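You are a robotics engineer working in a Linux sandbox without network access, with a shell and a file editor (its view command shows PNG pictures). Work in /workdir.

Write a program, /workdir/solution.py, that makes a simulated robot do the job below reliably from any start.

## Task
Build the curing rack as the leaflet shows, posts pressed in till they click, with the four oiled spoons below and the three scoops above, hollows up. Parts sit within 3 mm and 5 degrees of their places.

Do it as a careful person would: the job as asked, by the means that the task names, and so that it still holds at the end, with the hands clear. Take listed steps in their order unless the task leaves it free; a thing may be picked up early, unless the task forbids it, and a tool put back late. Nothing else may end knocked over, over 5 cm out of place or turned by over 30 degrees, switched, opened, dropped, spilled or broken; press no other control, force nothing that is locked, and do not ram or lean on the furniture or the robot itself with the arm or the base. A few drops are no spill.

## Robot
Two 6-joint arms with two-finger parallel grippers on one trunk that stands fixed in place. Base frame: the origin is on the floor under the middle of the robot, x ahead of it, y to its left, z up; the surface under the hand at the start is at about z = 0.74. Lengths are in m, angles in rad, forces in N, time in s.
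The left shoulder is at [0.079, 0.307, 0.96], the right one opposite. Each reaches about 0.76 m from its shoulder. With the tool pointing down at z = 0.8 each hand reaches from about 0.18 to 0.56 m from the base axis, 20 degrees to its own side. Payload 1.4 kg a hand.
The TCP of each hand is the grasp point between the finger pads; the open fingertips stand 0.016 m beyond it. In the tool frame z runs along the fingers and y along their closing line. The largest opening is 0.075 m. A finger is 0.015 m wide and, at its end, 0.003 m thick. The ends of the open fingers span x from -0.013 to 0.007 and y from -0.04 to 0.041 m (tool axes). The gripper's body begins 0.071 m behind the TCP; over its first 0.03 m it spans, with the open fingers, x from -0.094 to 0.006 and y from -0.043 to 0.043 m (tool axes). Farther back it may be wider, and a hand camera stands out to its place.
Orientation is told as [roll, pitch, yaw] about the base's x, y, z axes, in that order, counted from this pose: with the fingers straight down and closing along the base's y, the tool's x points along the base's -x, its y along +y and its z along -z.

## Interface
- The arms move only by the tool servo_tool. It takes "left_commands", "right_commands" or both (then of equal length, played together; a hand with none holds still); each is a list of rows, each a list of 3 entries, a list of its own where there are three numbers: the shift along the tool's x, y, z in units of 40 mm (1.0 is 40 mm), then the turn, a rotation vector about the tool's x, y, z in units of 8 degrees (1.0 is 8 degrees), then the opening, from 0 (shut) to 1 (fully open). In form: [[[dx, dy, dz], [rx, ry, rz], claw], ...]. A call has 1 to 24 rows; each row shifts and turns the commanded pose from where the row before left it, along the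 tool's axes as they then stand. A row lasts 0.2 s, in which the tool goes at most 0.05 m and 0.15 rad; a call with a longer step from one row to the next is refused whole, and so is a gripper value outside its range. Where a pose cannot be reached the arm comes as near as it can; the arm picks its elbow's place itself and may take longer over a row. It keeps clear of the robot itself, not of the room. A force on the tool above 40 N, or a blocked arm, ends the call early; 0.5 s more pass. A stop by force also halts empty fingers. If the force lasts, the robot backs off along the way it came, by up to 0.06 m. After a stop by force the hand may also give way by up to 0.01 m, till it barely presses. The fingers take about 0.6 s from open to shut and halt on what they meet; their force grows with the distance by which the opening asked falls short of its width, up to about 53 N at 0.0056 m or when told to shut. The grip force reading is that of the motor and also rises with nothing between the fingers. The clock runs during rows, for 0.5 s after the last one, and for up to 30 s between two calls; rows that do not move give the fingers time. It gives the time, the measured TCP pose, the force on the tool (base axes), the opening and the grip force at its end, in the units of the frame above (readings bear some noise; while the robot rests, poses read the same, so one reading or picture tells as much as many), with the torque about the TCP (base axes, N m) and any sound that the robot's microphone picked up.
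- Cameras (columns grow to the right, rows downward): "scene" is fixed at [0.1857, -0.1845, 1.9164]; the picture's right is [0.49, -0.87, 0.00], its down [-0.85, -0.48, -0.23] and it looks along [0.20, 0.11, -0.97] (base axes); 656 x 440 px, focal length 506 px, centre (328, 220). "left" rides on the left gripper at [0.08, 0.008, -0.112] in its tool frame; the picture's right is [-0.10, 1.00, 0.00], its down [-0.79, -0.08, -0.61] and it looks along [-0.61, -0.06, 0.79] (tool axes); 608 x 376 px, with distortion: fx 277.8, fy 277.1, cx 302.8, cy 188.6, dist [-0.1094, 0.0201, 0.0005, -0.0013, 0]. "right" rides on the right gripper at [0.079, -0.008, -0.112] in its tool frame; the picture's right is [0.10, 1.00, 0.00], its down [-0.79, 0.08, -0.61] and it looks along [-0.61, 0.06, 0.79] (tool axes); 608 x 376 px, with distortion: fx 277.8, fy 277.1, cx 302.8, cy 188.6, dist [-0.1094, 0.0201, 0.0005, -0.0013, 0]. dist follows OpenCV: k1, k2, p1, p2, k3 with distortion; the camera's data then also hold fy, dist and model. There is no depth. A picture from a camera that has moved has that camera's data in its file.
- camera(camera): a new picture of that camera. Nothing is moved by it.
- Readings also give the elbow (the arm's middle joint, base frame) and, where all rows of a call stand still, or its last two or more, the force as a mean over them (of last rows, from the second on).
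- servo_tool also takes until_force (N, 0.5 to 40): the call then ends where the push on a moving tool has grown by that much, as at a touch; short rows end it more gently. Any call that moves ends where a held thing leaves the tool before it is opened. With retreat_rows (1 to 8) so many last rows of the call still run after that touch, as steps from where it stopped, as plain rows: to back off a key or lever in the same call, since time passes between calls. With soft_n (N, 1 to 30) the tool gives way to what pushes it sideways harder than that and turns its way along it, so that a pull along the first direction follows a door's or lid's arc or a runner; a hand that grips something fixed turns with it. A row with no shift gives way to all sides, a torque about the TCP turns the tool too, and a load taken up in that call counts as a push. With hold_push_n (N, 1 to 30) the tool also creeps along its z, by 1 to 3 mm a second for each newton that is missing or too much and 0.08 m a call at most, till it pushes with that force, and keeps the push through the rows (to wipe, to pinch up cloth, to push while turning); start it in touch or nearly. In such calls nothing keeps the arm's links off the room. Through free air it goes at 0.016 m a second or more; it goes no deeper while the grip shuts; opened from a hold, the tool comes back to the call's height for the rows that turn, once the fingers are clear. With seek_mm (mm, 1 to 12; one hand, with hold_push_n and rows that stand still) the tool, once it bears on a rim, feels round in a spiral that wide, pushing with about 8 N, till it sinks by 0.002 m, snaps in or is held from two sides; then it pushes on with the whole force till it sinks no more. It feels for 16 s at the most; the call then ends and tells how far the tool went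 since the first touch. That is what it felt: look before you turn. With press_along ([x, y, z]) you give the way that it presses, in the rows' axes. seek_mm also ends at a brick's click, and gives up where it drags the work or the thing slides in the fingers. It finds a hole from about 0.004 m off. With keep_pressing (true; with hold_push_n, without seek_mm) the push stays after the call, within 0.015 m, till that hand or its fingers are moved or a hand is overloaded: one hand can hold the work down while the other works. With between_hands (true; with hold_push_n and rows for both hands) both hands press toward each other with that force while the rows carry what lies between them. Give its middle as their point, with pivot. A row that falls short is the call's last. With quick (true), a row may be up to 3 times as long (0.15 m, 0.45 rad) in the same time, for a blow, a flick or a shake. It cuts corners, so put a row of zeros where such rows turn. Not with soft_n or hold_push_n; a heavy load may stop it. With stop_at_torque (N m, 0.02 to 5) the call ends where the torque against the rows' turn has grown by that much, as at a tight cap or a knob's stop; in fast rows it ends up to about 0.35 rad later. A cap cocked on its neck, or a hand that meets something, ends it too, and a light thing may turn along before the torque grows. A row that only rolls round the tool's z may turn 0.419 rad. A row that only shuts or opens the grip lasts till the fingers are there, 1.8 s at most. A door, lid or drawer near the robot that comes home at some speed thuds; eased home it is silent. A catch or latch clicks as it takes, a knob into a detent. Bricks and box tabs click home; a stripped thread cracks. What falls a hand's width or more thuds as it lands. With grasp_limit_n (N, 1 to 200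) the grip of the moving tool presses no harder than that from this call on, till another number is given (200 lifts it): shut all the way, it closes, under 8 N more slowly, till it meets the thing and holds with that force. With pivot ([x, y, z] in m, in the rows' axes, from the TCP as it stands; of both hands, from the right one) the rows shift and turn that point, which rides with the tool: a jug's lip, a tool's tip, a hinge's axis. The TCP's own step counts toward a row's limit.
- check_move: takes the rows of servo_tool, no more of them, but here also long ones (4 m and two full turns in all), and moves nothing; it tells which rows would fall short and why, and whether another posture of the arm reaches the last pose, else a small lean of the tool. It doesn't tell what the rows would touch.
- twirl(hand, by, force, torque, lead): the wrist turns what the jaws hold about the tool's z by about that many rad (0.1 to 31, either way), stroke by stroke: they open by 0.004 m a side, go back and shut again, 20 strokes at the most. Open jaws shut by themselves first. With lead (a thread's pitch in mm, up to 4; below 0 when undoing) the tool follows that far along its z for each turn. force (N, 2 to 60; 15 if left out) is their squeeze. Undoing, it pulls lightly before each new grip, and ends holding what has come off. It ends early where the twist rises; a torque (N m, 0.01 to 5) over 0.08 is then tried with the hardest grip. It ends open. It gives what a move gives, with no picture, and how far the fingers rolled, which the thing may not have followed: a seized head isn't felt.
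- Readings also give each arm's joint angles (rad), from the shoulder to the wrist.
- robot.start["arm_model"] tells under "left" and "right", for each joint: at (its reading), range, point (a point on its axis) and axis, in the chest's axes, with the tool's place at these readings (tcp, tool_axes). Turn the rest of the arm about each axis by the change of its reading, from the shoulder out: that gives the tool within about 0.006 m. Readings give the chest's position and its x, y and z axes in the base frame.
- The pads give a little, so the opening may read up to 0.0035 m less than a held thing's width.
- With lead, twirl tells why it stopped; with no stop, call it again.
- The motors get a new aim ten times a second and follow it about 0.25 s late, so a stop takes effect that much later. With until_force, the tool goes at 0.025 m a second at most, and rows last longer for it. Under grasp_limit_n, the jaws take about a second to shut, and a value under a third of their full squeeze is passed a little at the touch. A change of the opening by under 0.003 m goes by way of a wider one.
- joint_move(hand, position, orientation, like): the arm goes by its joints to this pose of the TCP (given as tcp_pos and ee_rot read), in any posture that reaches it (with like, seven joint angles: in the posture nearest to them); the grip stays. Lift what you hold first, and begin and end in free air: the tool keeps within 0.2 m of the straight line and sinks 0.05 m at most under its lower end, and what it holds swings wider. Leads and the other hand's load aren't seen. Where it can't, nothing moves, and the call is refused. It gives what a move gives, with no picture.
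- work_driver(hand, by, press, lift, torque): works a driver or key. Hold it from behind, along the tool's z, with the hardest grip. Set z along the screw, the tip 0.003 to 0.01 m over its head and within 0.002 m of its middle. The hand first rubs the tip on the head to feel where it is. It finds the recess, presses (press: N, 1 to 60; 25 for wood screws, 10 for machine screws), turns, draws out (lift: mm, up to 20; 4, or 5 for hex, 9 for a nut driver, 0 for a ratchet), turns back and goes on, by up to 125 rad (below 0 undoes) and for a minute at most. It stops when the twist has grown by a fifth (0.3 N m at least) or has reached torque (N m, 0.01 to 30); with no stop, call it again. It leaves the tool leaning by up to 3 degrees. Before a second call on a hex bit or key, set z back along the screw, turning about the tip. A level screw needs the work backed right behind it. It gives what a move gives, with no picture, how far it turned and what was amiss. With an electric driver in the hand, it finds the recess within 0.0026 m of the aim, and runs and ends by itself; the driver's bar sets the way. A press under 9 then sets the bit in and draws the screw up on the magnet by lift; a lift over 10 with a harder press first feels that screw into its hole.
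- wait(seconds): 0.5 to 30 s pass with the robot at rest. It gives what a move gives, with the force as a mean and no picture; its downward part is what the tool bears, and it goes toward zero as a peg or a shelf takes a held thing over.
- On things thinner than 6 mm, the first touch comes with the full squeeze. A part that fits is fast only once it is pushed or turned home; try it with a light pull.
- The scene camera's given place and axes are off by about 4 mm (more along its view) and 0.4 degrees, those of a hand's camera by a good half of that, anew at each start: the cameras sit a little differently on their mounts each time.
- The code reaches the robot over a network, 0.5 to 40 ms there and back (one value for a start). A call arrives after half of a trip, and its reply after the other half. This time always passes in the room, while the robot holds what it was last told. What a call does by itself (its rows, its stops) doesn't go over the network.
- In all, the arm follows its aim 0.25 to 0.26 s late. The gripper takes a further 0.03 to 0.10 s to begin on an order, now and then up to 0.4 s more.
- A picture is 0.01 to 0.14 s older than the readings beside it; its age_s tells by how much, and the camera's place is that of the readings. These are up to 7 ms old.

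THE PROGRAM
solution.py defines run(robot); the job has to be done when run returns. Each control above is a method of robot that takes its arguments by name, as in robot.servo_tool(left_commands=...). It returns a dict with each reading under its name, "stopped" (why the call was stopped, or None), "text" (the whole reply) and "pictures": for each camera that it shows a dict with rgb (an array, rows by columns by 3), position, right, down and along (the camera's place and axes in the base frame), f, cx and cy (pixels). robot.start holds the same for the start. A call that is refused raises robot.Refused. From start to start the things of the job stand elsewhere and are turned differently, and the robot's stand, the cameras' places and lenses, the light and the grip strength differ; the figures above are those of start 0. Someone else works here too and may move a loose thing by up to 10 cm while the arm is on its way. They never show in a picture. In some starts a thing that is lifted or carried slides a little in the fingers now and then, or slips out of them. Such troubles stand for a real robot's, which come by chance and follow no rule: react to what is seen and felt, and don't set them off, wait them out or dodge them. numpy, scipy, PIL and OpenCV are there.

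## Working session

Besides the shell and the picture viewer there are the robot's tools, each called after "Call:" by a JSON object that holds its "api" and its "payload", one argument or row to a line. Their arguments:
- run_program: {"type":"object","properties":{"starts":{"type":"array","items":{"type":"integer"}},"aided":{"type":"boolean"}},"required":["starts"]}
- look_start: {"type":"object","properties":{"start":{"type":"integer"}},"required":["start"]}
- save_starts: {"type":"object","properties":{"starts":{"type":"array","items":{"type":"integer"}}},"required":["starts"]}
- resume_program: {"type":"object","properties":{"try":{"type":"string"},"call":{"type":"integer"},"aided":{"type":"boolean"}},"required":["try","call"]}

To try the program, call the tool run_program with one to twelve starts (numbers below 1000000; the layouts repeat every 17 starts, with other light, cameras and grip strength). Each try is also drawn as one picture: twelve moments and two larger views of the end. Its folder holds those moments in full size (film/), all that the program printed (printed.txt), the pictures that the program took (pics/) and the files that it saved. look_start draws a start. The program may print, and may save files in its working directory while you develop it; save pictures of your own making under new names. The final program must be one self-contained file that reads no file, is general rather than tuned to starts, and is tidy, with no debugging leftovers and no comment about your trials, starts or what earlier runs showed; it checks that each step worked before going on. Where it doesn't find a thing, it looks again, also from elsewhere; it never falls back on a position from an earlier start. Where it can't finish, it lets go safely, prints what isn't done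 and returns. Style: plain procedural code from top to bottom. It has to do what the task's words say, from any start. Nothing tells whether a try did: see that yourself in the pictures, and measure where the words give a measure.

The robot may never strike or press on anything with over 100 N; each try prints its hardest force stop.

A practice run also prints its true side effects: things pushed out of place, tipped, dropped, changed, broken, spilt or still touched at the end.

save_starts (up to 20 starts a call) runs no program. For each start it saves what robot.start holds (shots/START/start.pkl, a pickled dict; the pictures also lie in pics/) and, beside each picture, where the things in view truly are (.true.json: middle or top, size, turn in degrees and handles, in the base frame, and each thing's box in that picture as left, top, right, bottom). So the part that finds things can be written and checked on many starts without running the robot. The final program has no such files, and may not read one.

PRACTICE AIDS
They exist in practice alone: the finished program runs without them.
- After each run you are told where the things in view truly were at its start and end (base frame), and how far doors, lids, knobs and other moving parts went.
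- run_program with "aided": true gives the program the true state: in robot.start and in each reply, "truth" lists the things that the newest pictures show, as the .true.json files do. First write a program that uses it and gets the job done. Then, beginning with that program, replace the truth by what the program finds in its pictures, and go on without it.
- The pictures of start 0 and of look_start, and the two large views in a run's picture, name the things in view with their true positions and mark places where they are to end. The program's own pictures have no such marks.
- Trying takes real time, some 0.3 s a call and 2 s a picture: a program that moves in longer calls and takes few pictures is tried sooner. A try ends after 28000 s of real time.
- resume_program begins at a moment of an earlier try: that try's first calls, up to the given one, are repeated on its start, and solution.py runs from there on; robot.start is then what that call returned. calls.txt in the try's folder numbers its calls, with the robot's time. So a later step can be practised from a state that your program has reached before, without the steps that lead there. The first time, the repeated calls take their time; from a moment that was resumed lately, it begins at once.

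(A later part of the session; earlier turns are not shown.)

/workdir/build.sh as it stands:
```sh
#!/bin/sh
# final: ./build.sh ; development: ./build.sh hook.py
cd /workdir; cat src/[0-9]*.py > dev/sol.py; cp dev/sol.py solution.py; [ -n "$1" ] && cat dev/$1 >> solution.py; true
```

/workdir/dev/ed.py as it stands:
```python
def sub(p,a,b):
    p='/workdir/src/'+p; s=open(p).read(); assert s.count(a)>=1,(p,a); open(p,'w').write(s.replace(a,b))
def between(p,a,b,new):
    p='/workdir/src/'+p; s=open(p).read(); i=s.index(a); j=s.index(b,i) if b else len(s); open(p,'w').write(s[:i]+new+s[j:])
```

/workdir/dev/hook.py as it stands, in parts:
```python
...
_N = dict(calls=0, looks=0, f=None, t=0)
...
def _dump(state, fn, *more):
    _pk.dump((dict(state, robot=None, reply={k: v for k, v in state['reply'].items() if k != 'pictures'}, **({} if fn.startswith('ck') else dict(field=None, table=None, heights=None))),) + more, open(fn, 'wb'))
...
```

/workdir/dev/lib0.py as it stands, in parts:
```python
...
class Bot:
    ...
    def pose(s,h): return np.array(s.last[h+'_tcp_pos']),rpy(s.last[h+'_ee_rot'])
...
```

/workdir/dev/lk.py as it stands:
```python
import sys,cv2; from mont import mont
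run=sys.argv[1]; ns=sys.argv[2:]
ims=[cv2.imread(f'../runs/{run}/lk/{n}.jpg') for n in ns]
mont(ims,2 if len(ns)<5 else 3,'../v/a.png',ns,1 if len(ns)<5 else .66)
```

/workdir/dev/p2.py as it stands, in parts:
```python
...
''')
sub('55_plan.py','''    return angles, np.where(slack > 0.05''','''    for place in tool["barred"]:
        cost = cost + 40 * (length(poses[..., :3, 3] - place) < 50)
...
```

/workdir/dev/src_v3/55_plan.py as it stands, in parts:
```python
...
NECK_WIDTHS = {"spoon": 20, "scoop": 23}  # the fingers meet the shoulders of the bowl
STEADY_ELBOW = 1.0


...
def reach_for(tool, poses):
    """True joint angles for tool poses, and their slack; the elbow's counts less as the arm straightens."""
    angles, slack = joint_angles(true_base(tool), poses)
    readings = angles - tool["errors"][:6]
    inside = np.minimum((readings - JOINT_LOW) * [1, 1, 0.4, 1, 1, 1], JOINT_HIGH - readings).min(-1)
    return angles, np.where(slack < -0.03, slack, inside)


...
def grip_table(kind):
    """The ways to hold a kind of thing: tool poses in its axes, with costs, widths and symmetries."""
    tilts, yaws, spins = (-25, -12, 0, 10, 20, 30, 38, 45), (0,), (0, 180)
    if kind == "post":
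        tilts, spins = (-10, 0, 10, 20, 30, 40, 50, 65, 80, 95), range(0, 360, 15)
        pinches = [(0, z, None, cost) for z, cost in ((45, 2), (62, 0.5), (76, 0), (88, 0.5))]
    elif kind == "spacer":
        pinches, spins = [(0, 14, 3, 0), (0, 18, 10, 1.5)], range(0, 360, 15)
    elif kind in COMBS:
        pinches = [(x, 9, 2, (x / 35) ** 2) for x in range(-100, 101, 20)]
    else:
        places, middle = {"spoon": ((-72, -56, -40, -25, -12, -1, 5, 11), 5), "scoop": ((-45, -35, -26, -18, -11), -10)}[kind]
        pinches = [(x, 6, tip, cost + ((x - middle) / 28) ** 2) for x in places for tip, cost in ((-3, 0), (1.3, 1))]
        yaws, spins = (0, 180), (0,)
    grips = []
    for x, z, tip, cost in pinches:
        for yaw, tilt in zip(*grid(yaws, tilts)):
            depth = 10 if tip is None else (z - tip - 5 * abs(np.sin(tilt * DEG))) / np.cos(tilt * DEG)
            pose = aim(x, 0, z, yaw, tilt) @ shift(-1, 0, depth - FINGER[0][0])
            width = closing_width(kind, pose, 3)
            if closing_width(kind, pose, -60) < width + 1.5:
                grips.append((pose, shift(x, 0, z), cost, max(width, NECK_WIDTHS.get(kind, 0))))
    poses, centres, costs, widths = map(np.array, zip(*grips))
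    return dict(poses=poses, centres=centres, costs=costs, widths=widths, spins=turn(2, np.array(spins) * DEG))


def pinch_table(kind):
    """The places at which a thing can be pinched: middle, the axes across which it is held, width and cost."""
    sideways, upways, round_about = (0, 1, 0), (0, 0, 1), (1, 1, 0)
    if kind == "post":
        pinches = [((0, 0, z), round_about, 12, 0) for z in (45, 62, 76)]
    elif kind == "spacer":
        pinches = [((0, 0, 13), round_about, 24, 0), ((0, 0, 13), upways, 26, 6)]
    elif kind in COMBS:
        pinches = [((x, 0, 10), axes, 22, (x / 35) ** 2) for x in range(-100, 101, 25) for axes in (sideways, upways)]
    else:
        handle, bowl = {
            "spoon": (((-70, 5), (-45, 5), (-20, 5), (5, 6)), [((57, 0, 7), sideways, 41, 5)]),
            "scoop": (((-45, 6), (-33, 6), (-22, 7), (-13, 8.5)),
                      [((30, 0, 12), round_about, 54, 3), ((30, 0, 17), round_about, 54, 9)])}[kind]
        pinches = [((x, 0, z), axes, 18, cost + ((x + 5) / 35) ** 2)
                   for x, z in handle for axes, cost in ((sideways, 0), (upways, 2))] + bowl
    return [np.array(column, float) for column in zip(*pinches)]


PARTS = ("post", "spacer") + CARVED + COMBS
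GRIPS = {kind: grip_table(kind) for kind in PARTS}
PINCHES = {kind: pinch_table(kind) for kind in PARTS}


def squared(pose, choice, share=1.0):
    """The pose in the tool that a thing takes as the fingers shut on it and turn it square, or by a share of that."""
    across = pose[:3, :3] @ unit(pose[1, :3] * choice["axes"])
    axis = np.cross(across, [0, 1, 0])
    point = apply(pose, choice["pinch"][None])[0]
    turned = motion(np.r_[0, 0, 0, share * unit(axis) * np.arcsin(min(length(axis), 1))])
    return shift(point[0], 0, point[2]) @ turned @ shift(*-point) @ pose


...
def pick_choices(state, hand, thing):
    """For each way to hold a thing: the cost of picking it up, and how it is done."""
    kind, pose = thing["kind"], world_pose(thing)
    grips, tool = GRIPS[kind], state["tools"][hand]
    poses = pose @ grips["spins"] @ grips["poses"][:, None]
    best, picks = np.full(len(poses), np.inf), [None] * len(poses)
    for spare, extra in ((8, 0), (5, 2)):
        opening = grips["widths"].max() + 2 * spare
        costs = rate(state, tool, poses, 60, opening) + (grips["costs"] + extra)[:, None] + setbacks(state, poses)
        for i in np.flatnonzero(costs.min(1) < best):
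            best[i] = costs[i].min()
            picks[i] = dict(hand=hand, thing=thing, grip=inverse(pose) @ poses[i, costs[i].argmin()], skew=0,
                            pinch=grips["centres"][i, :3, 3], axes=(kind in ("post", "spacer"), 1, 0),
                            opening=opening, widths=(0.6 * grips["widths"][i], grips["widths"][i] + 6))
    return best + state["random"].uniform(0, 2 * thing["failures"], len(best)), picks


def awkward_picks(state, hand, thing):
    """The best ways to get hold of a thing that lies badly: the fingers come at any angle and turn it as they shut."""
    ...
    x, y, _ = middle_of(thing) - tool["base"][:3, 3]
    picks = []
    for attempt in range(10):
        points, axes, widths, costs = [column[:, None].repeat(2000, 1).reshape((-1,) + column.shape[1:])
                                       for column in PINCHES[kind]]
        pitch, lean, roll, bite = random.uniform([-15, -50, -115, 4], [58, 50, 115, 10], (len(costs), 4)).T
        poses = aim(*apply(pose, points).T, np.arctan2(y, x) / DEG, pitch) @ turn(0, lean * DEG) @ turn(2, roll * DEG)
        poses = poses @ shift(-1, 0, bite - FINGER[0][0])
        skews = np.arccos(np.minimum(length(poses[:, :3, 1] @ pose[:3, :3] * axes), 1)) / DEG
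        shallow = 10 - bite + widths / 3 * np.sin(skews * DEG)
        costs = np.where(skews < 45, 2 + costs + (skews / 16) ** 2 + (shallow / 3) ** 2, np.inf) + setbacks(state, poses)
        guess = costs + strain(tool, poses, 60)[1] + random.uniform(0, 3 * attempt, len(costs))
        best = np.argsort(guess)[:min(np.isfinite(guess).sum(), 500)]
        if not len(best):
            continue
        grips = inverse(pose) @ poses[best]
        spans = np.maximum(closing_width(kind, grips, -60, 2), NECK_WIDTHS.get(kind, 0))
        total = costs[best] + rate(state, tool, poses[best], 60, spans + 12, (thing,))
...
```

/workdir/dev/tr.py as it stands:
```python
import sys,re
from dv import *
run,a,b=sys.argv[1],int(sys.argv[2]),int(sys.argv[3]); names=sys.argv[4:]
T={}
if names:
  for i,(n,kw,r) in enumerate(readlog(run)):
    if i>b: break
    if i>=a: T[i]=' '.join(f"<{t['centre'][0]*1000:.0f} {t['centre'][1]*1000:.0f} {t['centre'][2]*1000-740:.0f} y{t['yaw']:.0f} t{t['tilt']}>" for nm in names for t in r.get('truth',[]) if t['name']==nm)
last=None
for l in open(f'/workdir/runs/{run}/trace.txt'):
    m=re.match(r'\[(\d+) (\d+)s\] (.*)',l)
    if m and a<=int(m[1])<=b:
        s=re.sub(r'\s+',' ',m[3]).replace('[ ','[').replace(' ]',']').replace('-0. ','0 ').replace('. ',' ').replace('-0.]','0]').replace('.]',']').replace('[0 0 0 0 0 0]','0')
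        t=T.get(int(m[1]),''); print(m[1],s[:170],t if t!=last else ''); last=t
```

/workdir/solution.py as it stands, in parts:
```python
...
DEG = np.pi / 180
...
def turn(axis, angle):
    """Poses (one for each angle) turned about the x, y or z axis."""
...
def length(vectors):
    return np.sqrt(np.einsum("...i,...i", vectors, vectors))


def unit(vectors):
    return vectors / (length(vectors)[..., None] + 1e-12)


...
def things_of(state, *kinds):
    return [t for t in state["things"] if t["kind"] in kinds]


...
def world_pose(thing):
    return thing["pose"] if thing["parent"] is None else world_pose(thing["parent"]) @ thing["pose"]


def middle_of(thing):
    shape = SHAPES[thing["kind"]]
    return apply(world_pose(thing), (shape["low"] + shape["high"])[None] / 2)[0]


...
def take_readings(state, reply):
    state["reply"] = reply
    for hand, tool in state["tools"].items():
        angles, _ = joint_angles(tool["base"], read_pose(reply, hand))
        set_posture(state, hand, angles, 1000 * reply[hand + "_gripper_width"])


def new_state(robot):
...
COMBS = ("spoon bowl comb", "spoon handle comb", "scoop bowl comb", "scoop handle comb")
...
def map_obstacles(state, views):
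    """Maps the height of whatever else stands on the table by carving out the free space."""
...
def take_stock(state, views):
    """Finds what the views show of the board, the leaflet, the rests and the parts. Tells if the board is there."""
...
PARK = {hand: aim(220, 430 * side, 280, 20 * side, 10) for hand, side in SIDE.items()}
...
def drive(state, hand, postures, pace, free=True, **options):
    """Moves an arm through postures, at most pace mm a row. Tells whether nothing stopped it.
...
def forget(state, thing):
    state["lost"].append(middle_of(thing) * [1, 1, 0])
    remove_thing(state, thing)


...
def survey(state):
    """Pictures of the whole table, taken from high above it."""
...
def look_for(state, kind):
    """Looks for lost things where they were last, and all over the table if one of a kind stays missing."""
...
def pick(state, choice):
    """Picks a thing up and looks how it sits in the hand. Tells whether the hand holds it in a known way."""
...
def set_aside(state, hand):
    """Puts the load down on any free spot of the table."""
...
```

View /workdir/runs/019_start118/film.png

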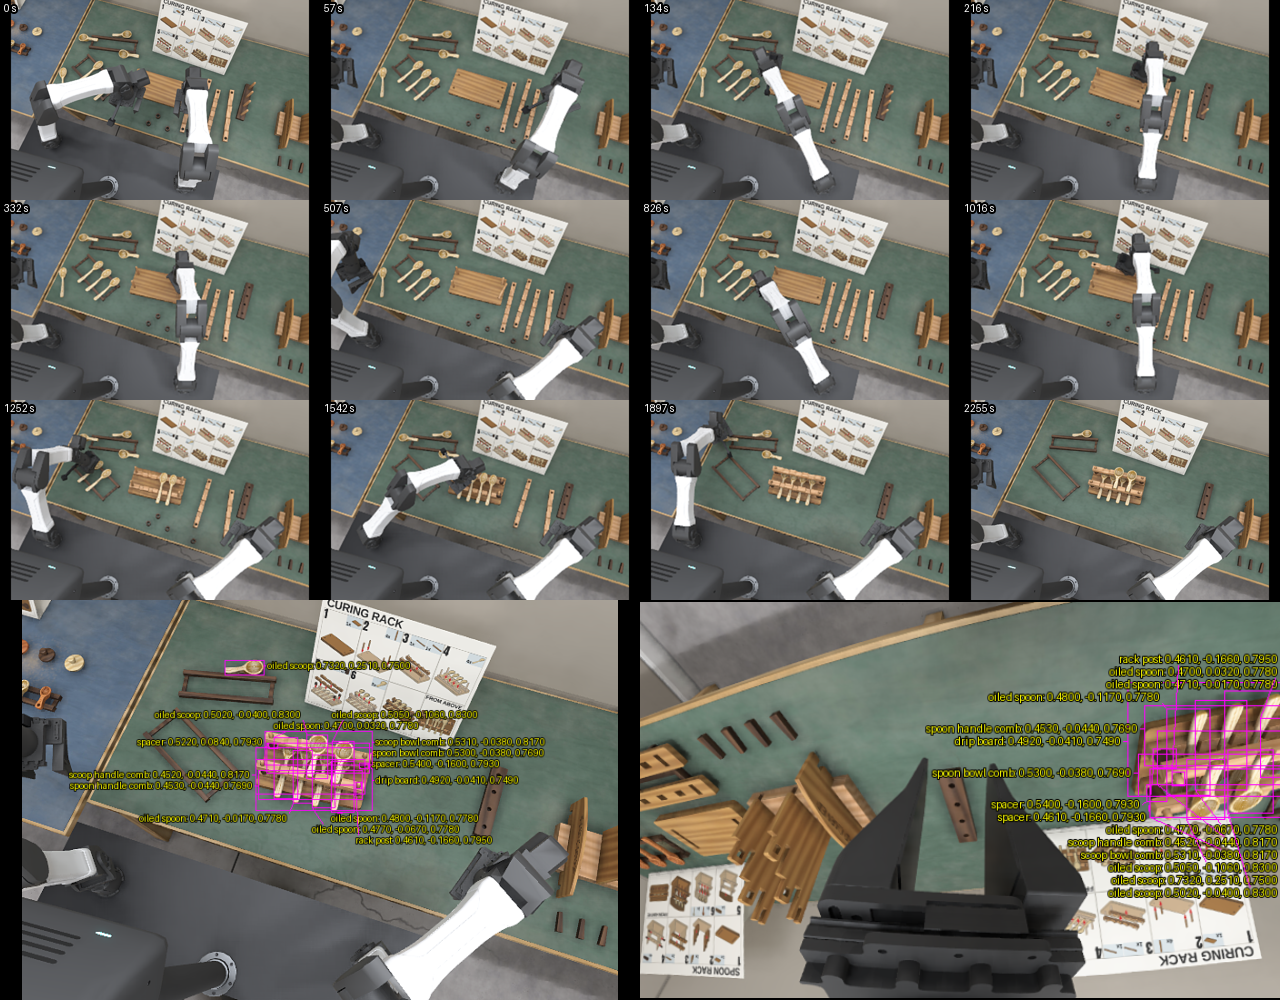

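```bash
cd /workdir/dev; ls *.py; cat res*.py 2>/dev/null | head -40; python tr.py 019_start118 1278 1335 "oiled scoop" | grep -v "slide\|travel" | cut -c1-260
```

```text
an2.py
armfit.py
bench.py
bfit.py
bias.py
blur.py
body.py
body2.py
chk.py
cst.py
dbg.py
dv.py
e1.py
e10.py
e11.py
e12.py
e13.py
e14.py
e2.py
e3.py
e4.py
e5.py
ed.py
exp1.py
exp2.py
far.py
ffit.py
g1.py
gauge.py
geo.py
held.py
hook.py
hook_x.py
hyp.py
inh.py
jd.py
jl.py
kin.py
lag.py
lay.py
lean.py
lean2.py
lib0.py
lk.py
m2.py
m3.py
mock.py
mont.py
mv.py
ortho.py
ov.py
p1.py
p2.py
p3.py
pfoot.py
pfoot2.py
plot.py
prep.py
probe_body.py
pst.py
refind.py
rel.py
seen.py
sfit.py
sfm.py
slips.py
sol.py
spfit.py
t.py
t1.py
t10.py
t11.py
t12.py
t13.py
t14.py
t15.py
t16.py
t2.py
t3.py
t4.py
t5.py
t6.py
t7.py
t8.py
t9.py
tfind.py
tp.py
tplan.py
tr.py
w1.py
1278  look right tool [0.6 0 0.1 0 0 0.2] scoop handle comb [0.2 -0.1 0.1 0 -0.1 0] <644 422 14 y97 t6> <730 251 10 y-74 t0> <618 166 14 y96 t43>
1278  inspect None 
1278 STEP scoop handle comb True [0.9 0.2] 
1278 PLAN scoop [66 9.5 80] left at [606.9 189 27.7] tilt 24 pinch [30 0 12] w 64.0 cost 27.4 skew 2 roll -15 
1283  look left tool [0.6 -0.4 0.5 0.1 0.1 0] scoop [0.1 0 0 0 0 0] 
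1286  look left tool [-1.6 0.3 -0.8 0 -0.2 -0.2] scoop [-0.7 4.3 1.8 10.1 -1.9 4.1] 
1289  pick False 
1289 PLAN scoop [66 9.5 80] left at [602.3 188.1 26.9] tilt 20 pinch [30 0 12] w 56.9 cost 29.2 skew 3 roll 20 
1292  look left tool [1 -0.1 -0.3 0 0.2 -0.2] scoop [0.3 0.8 -0.2 3.7 0 0.6] 
1295  look left tool [1 0.2 -1 0 0.2 -0.1] scoop [-0.1 0 0 0 0 0] 
1305  settle [-3.3 1.7 -1.1] -> [-2.8 0 -0.1] [-0.2 0.6 0.1] n 10 e1.18 <644 422 14 y97 t6> <730 251 10 y-74 t0> <613 165 10 y106 t0>
1306  claw 0 -> 9.9 <645 422 14 y98 t6> <732 251 10 y-71 t0> <621 149 13 y101 t25>
1307  claw 63.9 -> 63.5 <645 422 14 y98 t6> <732 251 10 y-71 t0> <617 148 10 y94 t0>
1310  pick False 
1310 PLAN scoop [66 9.5 80] left at [603.8 188 24.4] tilt 15 pinch [30 0 12] w 57.6 cost 28.5 skew 6 roll -15 
1314  look left tool [0.6 -0.2 0.2 0 0.1 0.1] scoop 0 
1314  FORGET scoop [616.7 158.6 4.8] 
1314  pick False 
1318  look left tool [-0.5 0 1 0.1 -0.1 0] 
1322  look left tool [-1.8 -0.2 0.6 -0.1 -0.2 -0.2] 
1325  look left tool [-0.3 -0.5 -0.3 0 0 0.1] 
1325 IDENTIFY 3 ['scoop'] -> [] 
1325 PLAN scoop [66 9.5 80] left at [731.4 216.7 24.2] tilt 52 pinch [30 0 17] w 64.6 cost 38.9 skew 2 roll -4 
1328  look left tool [-0.5 1.2 -0.6 -0.2 0 0] scoop [0.7 0.6 -0.5 2.8 0.2 0.5] 
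1331  look left tool [-0.7 0.6 -0.5 0 0 -0.1] scoop [0.2 0.1 -0.1 0.5 0 0] 
1333  pick False 
1333 PLAN scoop [66 9.5 80] left at [636.2 441.8 19.7] tilt 39 pinch [30 0 12] w 64.2 cost 7.9 skew 0 roll -5 
```

```bash
cd /workdir/dev; cat hook_x.py | tail -30; python - <<'E'
from ed import *
between('55_plan.py','def pinch_table','PARTS =','''def pinch_table(kind):
    """The places at which a thing can be pinched: middle, the directions across which it is held, width and cost.

    The directions are given as the matrix that projects onto them.
    """
    sideways, upways, round_about = np.diag((0, 1, 0)), np.diag((0, 0, 1)), np.diag((1, 1, 0))
    if kind == "post":
        pinches = [((0, 0, z), round_about, 12, 0) for z in (45, 62, 76)]
    elif kind == "spacer":
        pinches = [((0, 0, 13), round_about, 24, 0), ((0, 0, 13), upways, 26, 6)]
    elif kind in COMBS:
        pinches = [((x, 0, 10), axes, 22, (x / 35) ** 2) for x in range(-100, 101, 25) for axes in (sideways, upways)]
    else:
        handle, bowl = {
            "spoon": (((-70, 5), (-45, 5), (-20, 5), (5, 6)), [((57, 0, 7), sideways, 41, 5)]),
            "scoop": (((-45, 6), (-33, 6), (-22, 7), (-13, 8.5)),
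                      [((30, 0, 12), round_about, 54, 3), ((30, 0, 17), round_about, 54, 9)])}[kind]
        pinches = [((x, 0, z), axes, 18, cost + ((x + 5) / 35) ** 2)
                   for x, z in handle for axes, cost in ((sideways, 0), (upways, 2))] + bowl
    if kind == "scoop":
        for x, y, _ in turn(2, np.arange(-120, 121, 30) * DEG)[:, :3, 0]:
            normal = unit(np.array([x, y, -0.36]))
            pinches.append(((30 + 24.5 * x, 22 * y, 20), np.outer(normal, normal), RIM_WIDTH, 1))
    return [np.array(column, float) for column in zip(*pinches)]


''')
sub('55_plan.py','STEADY_ELBOW = 1.0\n','RIM_WIDTH = 5\nSTEADY_ELBOW = 1.0\n')
sub('55_plan.py','unit(pose[1, :3] * choice["axes"])','unit(choice["axes"] @ pose[1, :3])')
sub('55_plan.py','axes=(kind in ("post", "spacer"), 1, 0),','axes=np.diag((kind in ("post", "spacer"), 1, 0)),')
sub('55_plan.py','''        skews = np.arccos(np.minimum(length(poses[:, :3, 1] @ pose[:3, :3] * axes), 1)) / DEG
''','''        skews = np.arccos(np.minimum(length((axes @ pose[:3, :3].T @ poses[:, :3, 1:2])[..., 0]), 1)) / DEG
''')
sub('55_plan.py','''NECK_WIDTHS.get(kind, 0))
        total =''','''NECK_WIDTHS.get(kind, 0))
        spans[widths[best] == RIM_WIDTH] = RIM_WIDTH + 2
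        total =''')
E
cat > hook_rim.py <<'E'

def holds(state, hand):
    tool = state["tools"][hand]
    if tool["held"] and tool["opening"] < 1:
        forget(state, tool["held"]); tool["held"] = None
    return tool["held"] is not None
def _tr(state, thing):
    c = middle_of(thing); L = [t for t in state['reply'].get('truth', []) if t['name'] == 'oiled scoop']
    if not L: return '?'
    t = min(L, key=lambda t: length(np.array(t['centre']) * 1000 - [0, 0, 740] - c)); return f"<{t['centre'][0]*1000:.0f} {t['centre'][1]*1000:.0f} {t['centre'][2]*1000-740:.0f} y{t['yaw']:.0f} t{t['tilt']}>"
def _run(robot):
    state = new_state(robot)
    for hand, tool in state["tools"].items(): drive(state, hand, [reach_for(tool, PARK[hand])[0]], 45)
    views = survey(state); take_stock(state, views); map_obstacles(state, views); take_readings(state, state["reply"])
    keep = PINCHES['scoop'][2] == RIM_WIDTH
    PINCHES['scoop'] = [c[keep] for c in PINCHES['scoop']]
    for k in range(5):
        if state['lost']: look_for(state, 'scoop')
        far = [t for t in things_of(state, 'scoop') if length(middle_of(t)[:2] - [60, 300]) > 500 and t['failures'] < 2]
        if not far: break
        thing = max(far, key=lambda t: length(middle_of(t)[:2] - [60, 300]))
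        _dump(state, f"ck{_N['calls']}.pkl"); found = awkward_picks(state, 'left', thing)
        if not found: print('none', middle_of(thing)); thing['failures'] = 9; continue
        r = found[0]; P = world_pose(thing) @ r['grip']; before = _tr(state, thing); n = _N['calls']
        ok = pick(state, r); thing['failures'] += 1
        print(n, f"tilt {np.arccos(-P[2, 2]) / DEG:.0f} {r['pinch'].round()} c{r['cost']:.0f} s{r['skew']:.0f}", before, ok, f"w{state['tools']['left']['opening']:.1f}", _tr(state, thing))
        if ok: set_aside(state, 'left'); print('  ', _tr(state, thing))
E
cd ..; ./build.sh hook.py; cat dev/hook_rim.py >> solution.py
```

```text
    def _(f, *a, _n=_n):
        r = f(*a); _say(' ' + _n, r); return r
_run = run
def run(robot):
    cv2.setNumThreads(1); _os.makedirs('lk', exist_ok=True); _N['f'] = open('trace.txt', 'w')
    try: _run(_Rec(robot))
    except Exception: _say(_tb.format_exc()); print(_tb.format_exc()[-600:])
    print('cpu', round(_tm.process_time()), 'calls', _N['calls'], 'looks', _N['looks'])
def _run(robot):
    state = new_state(robot); h='right'; T=state['tools'][h]
    drive(state,'left',[reach_for(state['tools']['left'],PARK['left'])[0]],45)
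    for pose in (aim(480,97,200,45,40), aim(380,-200,170,0,5), aim(520,-120,170,20,15)):
        drive(state,h,[reach_for(T,pose)[0]],30)
        def go(ps,still=1):
            rows=[]
            for p in ps:
                s=twist_of(inverse(T['command'])@p); T['command']=p; rows.append([list(s[:3]/40),list(s[3:]/(8*DEG)),1.0])
            call(state,h,rows+[STILL+[1.0]]*still)
        for i in range(4): go([],1)
        robot.wait(seconds=1); robot.wait(seconds=2)
        rad=unit(np.r_[pose[:2,3]-[60,-300],0]); lat=np.cross([0,0,1],rad)
        for d,n in (([0,0,-2],10),([0,0,2],10),(-1.5*rad,8),(1.5*rad,8),(lat,8),(-lat,8)):
            for i in range(n): go([shift(*d)@T['command']])
            robot.wait(seconds=1)
        for rep in range(3):
            for sg in (-1,1):
                go([shift(z=sg*3*k)@T['command'] for k in range(1,8)]); robot.wait(seconds=1)
        for rep in range(3):
            for sg in (-1,1):
                go([shift(z=sg*21)@T['command']]); robot.wait(seconds=1)
```

Call:
{"api": "run_program", "payload": {
  "starts": [118,100],
  "aided": true
}}

```text
start 118: the program ran to its end; ended at 240 s after 147 calls; force stops 0; side effects: none; picture: runs/020_start118/film.png
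truly, at the start (base frame, m): drip board middle [0.48, -0.05, 0.749], turned -90.0 degrees; spacer middle [0.334, -0.097, 0.753], turned 110.0 degrees; spacer middle [0.267, -0.302, 0.753], turned -14.0 degrees; spacer middle [0.283, -0.063, 0.753], turned -83.0 degrees; spacer middle [0.287, -0.163, 0.753], turned 74.0 degrees; spoon handle comb middle [0.43, -0.357, 0.751], turned 0.0 degrees; spoon bowl comb middle [0.429, -0.231, 0.751], turned 2.0 degrees; oiled spoon middle [0.356, 0.452, 0.746], turned 22.0 degrees; oiled spoon middle [0.454, 0.327, 0.76], turned -28.0 degrees; oiled spoon middle [0.421, 0.266, 0.76], turned -28.0 degrees; oiled spoon middle [0.389, 0.205, 0.76], turned -28.0 degrees; scoop handle comb middle [0.473, -0.296, 0.751], turned 178.0 degrees; scoop bowl comb middle [0.45, -0.438, 0.751], turned 5.0 degrees; oiled scoop middle [0.644, 0.422, 0.754], turned 97.0 degrees; oiled scoop middle [0.73, 0.251, 0.75], turned -74.0 degrees; oiled scoop middle [0.618, 0.166, 0.754], turned 96.0 degrees
truly, at the end (base frame, m): drip board middle [0.48, -0.05, 0.749], turned -90.0 degrees; spacer middle [0.334, -0.097, 0.753], turned 110.0 degrees; spacer middle [0.267, -0.302, 0.753], turned -14.0 degrees; spacer middle [0.283, -0.063, 0.753], turned -83.0 degrees; spacer middle [0.287, -0.163, 0.753], turned 74.0 degrees; spoon handle comb middle [0.43, -0.357, 0.751], turned 0.0 degrees; spoon bowl comb middle [0.429, -0.231, 0.751], turned 2.0 degrees; oiled spoon middle [0.356, 0.452, 0.746], turned 22.0 degrees; oiled spoon middle [0.454, 0.327, 0.76], turned -28.0 degrees; oiled spoon middle [0.421, 0.266, 0.76], turned -28.0 degrees; oiled spoon middle [0.389, 0.205, 0.76], turned -28.0 degrees; scoop handle comb middle [0.473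, -0.296, 0.751], turned 178.0 degrees; scoop bowl comb middle [0.45, -0.438, 0.751], turned 5.0 degrees; oiled scoop middle [0.532, 0.15, 0.75], turned 3.0 degrees; oiled scoop middle [0.332, 0.138, 0.75], turned -16.0 degrees; oiled scoop middle [0.308, 0.086, 0.75], turned -59.0 degrees
36 tilt 51 [ 51. -11.  20.] c6 s5 <730 251 10 y-74 t0> False w19.2 <737 253 10 y-76 t0>
65 tilt 52 [ 51. -11.  20.] c8 s20 <737 253 10 y-76 t0> True w4.4 <732 244 30 y-61 t30>
   <332 138 10 y-16 t0>
96 tilt 30 [42. 19. 20.] c4 s3 <644 422 14 y97 t6> True w5.7 <651 425 50 y100 t15>
   <532 150 10 y3 t0>
123 tilt 25 [ 30. -22.  20.] c4 s2 <618 166 14 y97 t42> True w6.1 <626 165 43 y91 t56>
   <308 86 10 y-59 t0>
cpu 31 calls 147 looks 28

start 100: the program ran to its end; ended at 118 s after 66 calls; force stops 0; side effects: none; picture: runs/020_start100/film.png
truly, at the start (base frame, m): drip board middle [0.436, 0.135, 0.749], turned -91.0 degrees; spacer middle [0.233, 0.237, 0.753], turned 171.0 degrees; spacer middle [0.233, 0.196, 0.753], turned -1.0 degrees; spacer middle [0.308, 0.013, 0.753], turned -39.0 degrees; spacer middle [0.552, 0.191, 0.753], turned 38.0 degrees; spoon handle comb middle [0.383, -0.147, 0.751], turned 1.0 degrees; spoon bowl comb middle [0.356, -0.035, 0.751], turned 0.0 degrees; oiled spoon middle [0.303, 0.642, 0.754], turned -141.0 degrees; oiled spoon middle [0.31, 0.528, 0.76], turned 6.0 degrees; oiled spoon middle [0.317, 0.459, 0.76], turned 6.0 degrees; oiled spoon middle [0.324, 0.39, 0.76], turned 6.0 degrees; scoop handle comb middle [0.383, -0.095, 0.751], turned -4.0 degrees; scoop bowl comb middle [0.412, -0.395, 0.751], turned -174.0 degrees; oiled scoop middle [0.595, 0.625, 0.75], turned -123.0 degrees; oiled scoop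 middle [0.492, 0.519, 0.754], turned -90.0 degrees; oiled scoop middle [0.509, 0.41, 0.764], turned -1.0 degrees
truly, at the end (base frame, m): drip board middle [0.436, 0.135, 0.749], turned -91.0 degrees; spacer middle [0.233, 0.237, 0.753], turned 171.0 degrees; spacer middle [0.233, 0.196, 0.753], turned -1.0 degrees; spacer middle [0.308, 0.013, 0.753], turned -39.0 degrees; spacer middle [0.552, 0.191, 0.753], turned 38.0 degrees; spoon handle comb middle [0.383, -0.147, 0.751], turned 1.0 degrees; spoon bowl comb middle [0.356, -0.035, 0.751], turned 0.0 degrees; oiled spoon middle [0.303, 0.642, 0.754], turned -141.0 degrees; oiled spoon middle [0.31, 0.528, 0.76], turned 6.0 degrees; oiled spoon middle [0.317, 0.459, 0.76], turned 6.0 degrees; oiled spoon middle [0.324, 0.39, 0.76], turned 6.0 degrees; scoop handle comb middle [0.383, -0.095, 0.751], turned -4.0 degrees; scoop bowl comb middle [0.412, -0.395, 0.751], turned -174.0 degrees; oiled scoop middle [0.432, 0.319, 0.75], turned 176.0 degrees; oiled scoop middle [0.492, 0.519, 0.754], turned -90.0 degrees; oiled scoop middle [0.509, 0.41, 0.764], turned -1.0 degrees
36 tilt 33 [51. 11. 20.] c4 s7 <595 625 10 y-123 t0> True w6.6 <606 631 37 y-129 t11>
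   <432 319 10 y176 t0>
cpu 20 calls 66 looks 9
```

```bash
cd /workdir/dev; python tr.py 020_start118 36 96 "oiled scoop" | cut -c1-220 | sed 's/<644[^>]*>//; s/<618[^>]*>//'; ls ../runs/020_start118/lk/*.jpg | sed 's/.*\///' | sort -n | tr '\n' ' '
```

```text
36 SURVEY missing []  <730 251 10 y-74 t0> 
38  travel left [716.7 182.2 50] True err [0.6 1.5 1.3] 
39  look left tool [-2.9 -0.5 -0.8 0.1 -0.2 -0.2] scoop [-1.5 0.3 -0.6 3.2 0.7 1.5] 
40  slide [718.3 184.2 43.2] err [-1.1 -0.2 -1] [0.4 0.4 0.1] F [-11.7 2.7 3.3] 
41  slide [724.8 188.9 24.1] err [-0.7 2.1 -2] [-0.5 0 0.1] F [-14.3 2.2 3.9] 
42  look left tool 0 scoop [0.4 1.1 -0.7 -0.3 -0.1 -0.2] 
47  settle [-1.7 2.1 -1.5] -> [-0.2 0.6 -2.2] [0.6 -0.5 0.4] n 5 e0.90 
48  claw 0 -> 8.3  <737 250 14 y-76 t7> 
49  slide [730.5 191.3 31.8] err [0.3 1 -0.3] [-0.1 0.1 0.5] F [13 -2.9 -2.8]  <737 250 15 y-76 t8> 
50  slide [730.5 191.3 63.1] err [0 1.6 -2.9] [0 0.6 0.6] F [0.4 0.5 -3.7]  <735 250 37 y-76 t14> 
51  look left tool [0.9 -0.6 0.5 0.1 0.1 -0.1] scoop 0 
52  slide [730.5 191.3 28.8] err [0.5 1.2 8.6] [-0.3 0.1 0.4] F [-0.3 0.3 5.3]  <737 250 19 y-75 t13> 
53  claw 19.6 -> 19.2  <736 252 10 y-75 t0> 
53  FORGET scoop [732.1 250 15.6] 
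54  slide [721.9 185.7 60.7] err [-1.9 -1 -1.8] [0.9 0.1 0.1] F [12.6 -2.5 -3.9]  <737 253 10 y-76 t0> 
55  slide [720 184.7 61.9] err [-0.3 -0.2 -0.5] [0 0 -0.1] F [13.1 -3 -4.6] 
56  slide [720 184.7 120.5] err [-0.9 0 0.9] [-0.1 -0.4 -0.2] F [11.2 -2.5 -2.9] 
56  leave None 
56  pick False 
58  travel left [560 280 190] True err [-3.8 0.1 0.3] 
59  look left tool [-0.2 0.7 -0.1 -0.2 0 -0.1] 
61  travel left [560 210 130] True err [0.3 -1 -0.5] 
62  look left tool [-0.1 -0.1 -0.3 0 0.1 -0.1] 
64  travel left [560 350 130] True err [1.7 0.6 1.9] 
65  look left tool [-0.7 0.4 -0.4 -0.2 -0.1 -0.2] 
65 IDENTIFY 3 ['scoop'] -> [] 
67  travel left [728.4 191.4 50.5] True err [0.7 -0.4 0.8] 
68  look left tool [-1.2 1.8 -0.4 -0.2 -0.2 0] scoop [0.3 0.5 -0.6 0.1 -0.3 -0.1] 
69  slide [728.7 191.4 45.2] err [-0.7 -1.2 0.8] [-0.5 -0.1 -0.1] F [1.6 0.9 2.6] 
70  slide [728.9 191.5 24.8] err [-0.3 0.3 2.3] [-0.3 0 -0.2] F [-0.6 -0.6 3.6]  <735 251 10 y-73 t0> 
71  look left tool [-0.1 0.5 0 0 -0.1 0] scoop [0.3 0.8 -0.7 -0.1 -0.4 -0.4] 
72  settle [-0.6 0.6 2.7] -> [1.1 -0.3 1.7] [0.5 -0.3 0.8] n 1 e0.77  <734 250 10 y-70 t0> 
73  claw 0 -> 6.2  <740 247 12 y-69 t15> 
74  slide [737.5 190.9 36.2] err [5.7 0.4 3.3] [-0.5 -1.2 0.6] F [-14.2 1.1 5.3]  <743 248 15 y-66 t19> 
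75  slide [737.5 190.9 74.2] err [0.8 0.1 -9.1] [-0.2 0.2 0.3] F [5.4 -0.6 -3.7]  <732 244 30 y-61 t30> 
77  look left tool [1.8 1.7 0.4 -0.2 0.2 0] scoop [4.4 1.9 -0.2 -2.8 -5.3 -0.8] 
77  pick True 
80  travel left [371.1 100.8 41.5] True err [1.9 -1.5 2]  <334 131 25 y-11 t11> 
81  look left tool [-0.6 -0.7 -0.8 0.1 -0.1 -0.2] scoop [1.9 -0.5 -1.2 0.3 -2.5 0.7] board [-0.1 0 0 0 0 0] 
82  settle [3.7 -4.4 10.7] -> [1.4 2.4 0.7] [0.5 -0.6 0.2] n 1 e1.66  <332 137 14 y-11 t11> 
83  look left tool [0.2 -0.3 0 0 0 0] scoop [0.4 -0.4 -0.7 -1.6 0.5 2.8] board 0 
85  settle [1.6 1.6 -0.3] -> [1.1 -1.3 0.8] [0.3 0.3 -0.4] n 2 e1.69  <331 136 15 y-14 t10> 
86  look left tool [0 0.4 0.4 -0.1 0 0] scoop [0.4 0.1 -0.4 -0.6 0.1 1.2] board [0.1 0 0 0 0 0] 
86  line_up True 
90  lower [1.5 -0.9 4.4] -> [2.4 4 1.8] [1.8 -0.2 0] F [1.2 -7.7 2.1]  <331 139 13 y-15 t7> 
91  look left tool [-0.9 -0.3 -0.4 0 -0.3 0.1] scoop [0.2 -0.6 -0.1 -0.6 0.1 1.2] board 0 
91  feel 1.6 of 0 [0 4.1 1.6 1.1 0.9 1.2] 
91  lay True 
92  claw 14.3 -> 15.0  <330 138 10 y-14 t0> 
93  slide [364.8 85.7 44.5] err [-0.7 0.2 -6.1] [0.3 0.4 -0.3] F [0.4 0 -3.6]  <332 138 10 y-16 t0> 
94  slide [364.1 85.9 41.4] err [-0.8 0.2 -4.5] [0 0.4 0.1] F [-1.3 2.6 -1.3] 
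95  slide [364.1 85.9 79.5] err [-0.2 -0.7 -6.6] [0.2 0.4 -0.4] F [0.6 -0.4 -3.4] 
96  look left tool [0.2 0.4 0.3 0 0 0] scoop [1.4 -1.7 -0.3 0.6 0.1 -2] board [-0.3 -0.1 0 0 0 0] 
96  put True scoop table [329.8 139.9 0] off [2.7 2.1]  
96  set_aside None 
39.jpg 42.jpg 51.jpg 59.jpg 62.jpg 65.jpg 68.jpg 71.jpg 77.jpg 81.jpg 83.jpg 86.jpg 91.jpg 96.jpg 99.jpg 102.jpg 110.jpg 113.jpg 115.jpg 118.jpg 123.jpg 126.jpg 129.jpg 133.jpg 137.jpg 139.jpg 142.jpg 147.jpg 
```

```bash
cd /workdir/dev; python lk.py 020_start118 42 51 77 110 133 86
```

```text
(no output)
```

View /workdir/v/a.png

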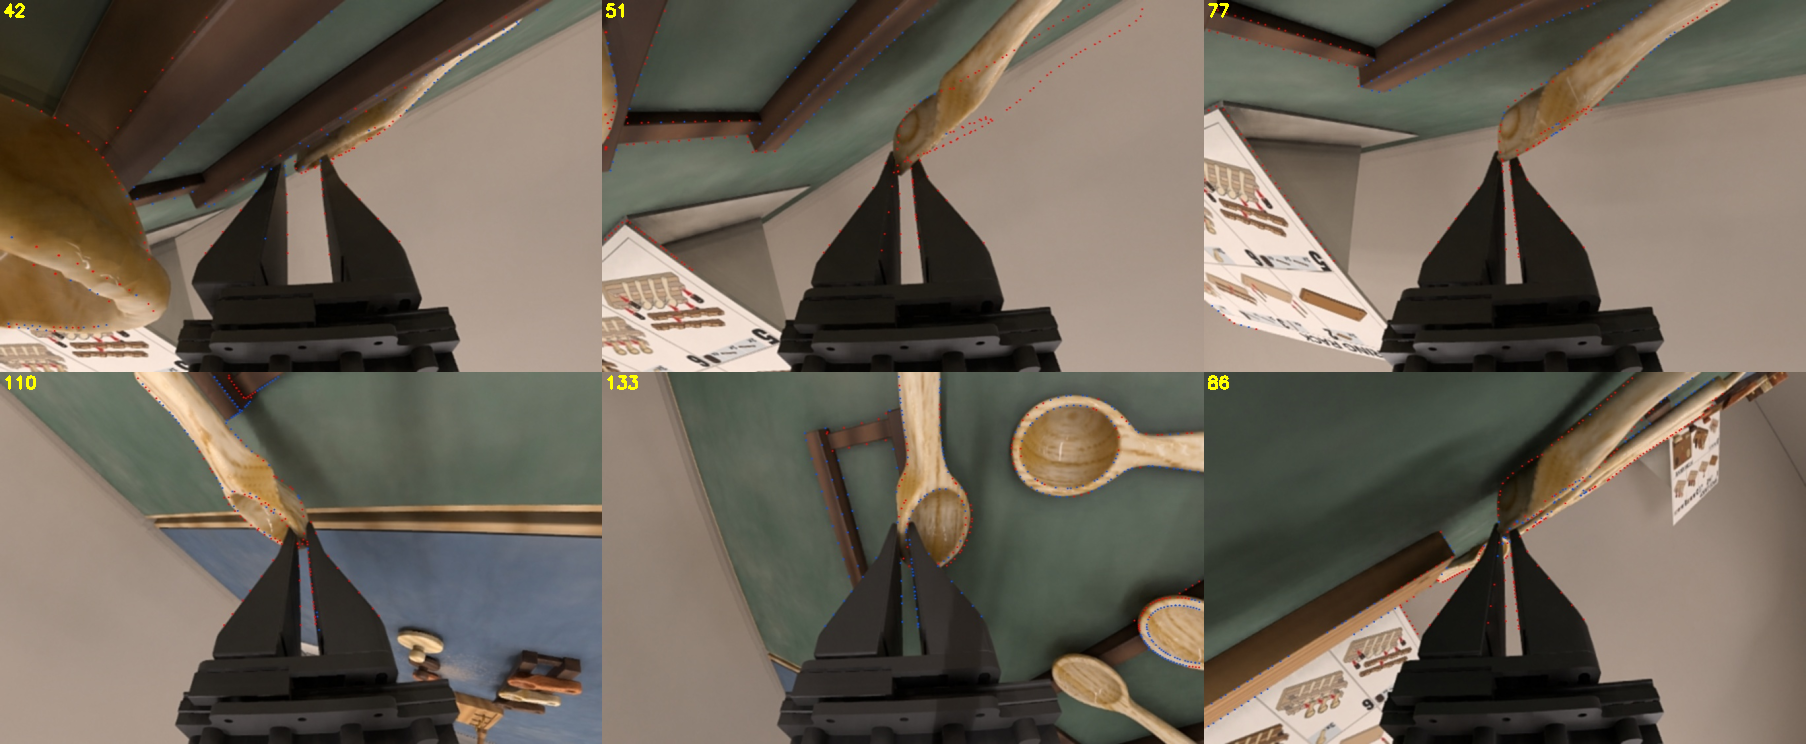

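```bash
cd /workdir/dev; python tr.py 019_start118 201 292 "rack post" "drip board" | grep "<\|feel" | cut -c1-250; grep -h -A3 "lower" ../runs/01[89]*/trace.txt | grep "feel .* of 12 " | awk '{print int($4)}' | sort -n | uniq -c | tr '\n' ';'
```

```text
201  travel right [447.6 -178 111.1] True err [0.7 1.1 0.5] <456 -172 79 y-103 t1> <491 -50 9 y-86 t0>
210  settle [-4.5 0.9 9.8] -> [0.2 0.2 1.1] [-0.2 -0.2 0.3] n 8 e1.49 <460 -171 69 y-101 t1> <491 -50 9 y-86 t0>
215  lower [-0.4 0.6 12.4] -> [-3 -1.1 6.9] [-0.8 0.8 0.4] F [-4.8 -0.7 19.2] <459 -172 66 y-101 t1> <491 -50 9 y-86 t0>
216  feel 11.4 of 12 [1.1 -2.2 11.4 -0.5 -0.8 0.6] 
218  slide [452 -180.8 99.8] err [1.2 -0.6 -5] [0.3 0.6 -0.1] F [5.5 2 7.4] <460 -174 60 y-101 t1> <491 -50 9 y-86 t0>
219  slide [452 -180.8 111.7] err [2.9 -0.6 -10.1] [0.2 0.6 -0.1] F [-2.4 -0.2 -5.4] <462 -174 65 y-101 t1> <492 -50 12 y-86 t1>
222  settle [0.1 -1.1 -4.5] -> [0.2 0.2 -0.5] [0.4 -0.3 -0.1] n 2 e1.48 <462 -174 69 y-101 t1> <492 -50 14 y-86 t2>
225  settle [0 -1.4 -1.1] -> [-0.3 -0.4 0.8] [0.5 -0.3 -0.1] n 2 e1.48 <462 -174 71 y-101 t1> <492 -50 15 y-86 t2>
236  settle [-0.1 -1.5 0.6] -> [0.2 -0.2 -0.8] [0.4 -0.4 0] n 10 e1.47 <462 -172 70 y-101 t1> <492 -48 14 y-86 t2>
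240  settle [-0.4 -1.9 -0.5] -> [0.1 -0.3 0.8] [0.4 -0.1 0.3] n 3 e1.45 <464 -171 72 y-101 t1> <493 -48 15 y-86 t2>
243  settle [0.2 -1.8 1] -> [-0.6 0 -0.1] [0.3 -0.1 0.3] n 2 e1.45 <463 -170 71 y-101 t1> <492 -47 14 y-86 t2>
245  travel right [455.9 -176.4 114.3] True err [1 -0.7 -0.2] <464 -169 81 y-161 t1> <491 -46 9 y-87 t0>
257  settle [8.1 -0.5 10.1] -> [1.8 0.9 1.1] [-0.4 -0.5 -0.3] n 11 e1.46 <459 -170 71 y-163 t2> <491 -46 9 y-87 t0>
268  settle [2.1 -0.8 0.6] -> [0.2 0.1 0.2] [-0.6 -0.2 -0.8] n 10 e1.45 <457 -168 72 y-163 t2> <491 -46 9 y-87 t0>
272  lower [0.5 0.5 12.6] -> [-1.8 0.3 6.2] [-0.9 0.4 -0.7] F [4.4 0.9 14] <456 -169 66 y-163 t3> <491 -46 9 y-87 t0>
273  feel 9.9 of 12 [1.4 -1 9.9 0.7 -0.7 -0.6] 
275  slide [449.7 -176.3 100.5] err [0.3 -1.2 -0.3] [0.7 0.1 0.7] F [5.1 2 9.3] <456 -169 67 y-163 t3> <491 -46 9 y-87 t0>
276  slide [449.7 -176.3 112.5] err [2.7 0.2 -6.2] [0.4 -0.3 0.6] F [4 1.6 -2.8] <459 -168 71 y-163 t2> <491 -46 9 y-87 t0>
283  settle [1.5 0.4 0.2] -> [0.2 -0.4 0.6] [-0.4 0.3 -0.8] n 6 e1.44 <457 -169 72 y-163 t2> <491 -46 9 y-87 t0>
284  look right tool [-0.3 0.4 -0.4 0 -0.1 -0.1] post [0 0 -0.1 -0.1 0 0] board 0 <458 -169 72 y-163 t2> <491 -46 9 y-87 t0>
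289  lower [0.7 -0.1 13] -> [-0.3 -0.3 4.8] [-0.3 0.1 -0.6] F [2.3 0.3 20.7] <457 -169 66 y-163 t2> <491 -46 9 y-87 t0>
290  feel 8.8 of 12 [0 0.1 8.8 0.2 -0.2 -0.5] 
291  slide [449.7 -176.4 91.4] err [-0.7 0.8 5.1] [0.2 -0.2 0.2] F [0.9 0.8 24.1] <457 -169 66 y-162 t2> <491 -46 9 y-87 t0>
292  feel 8.1 of 12 [0.2 -0.5 8.1 0.3 0.1 -0.2] 
      1 2;      9 3;     58 4;     21 5;      2 6;      1 8;      4 9;      2 10;      2 11;      1 12;
```

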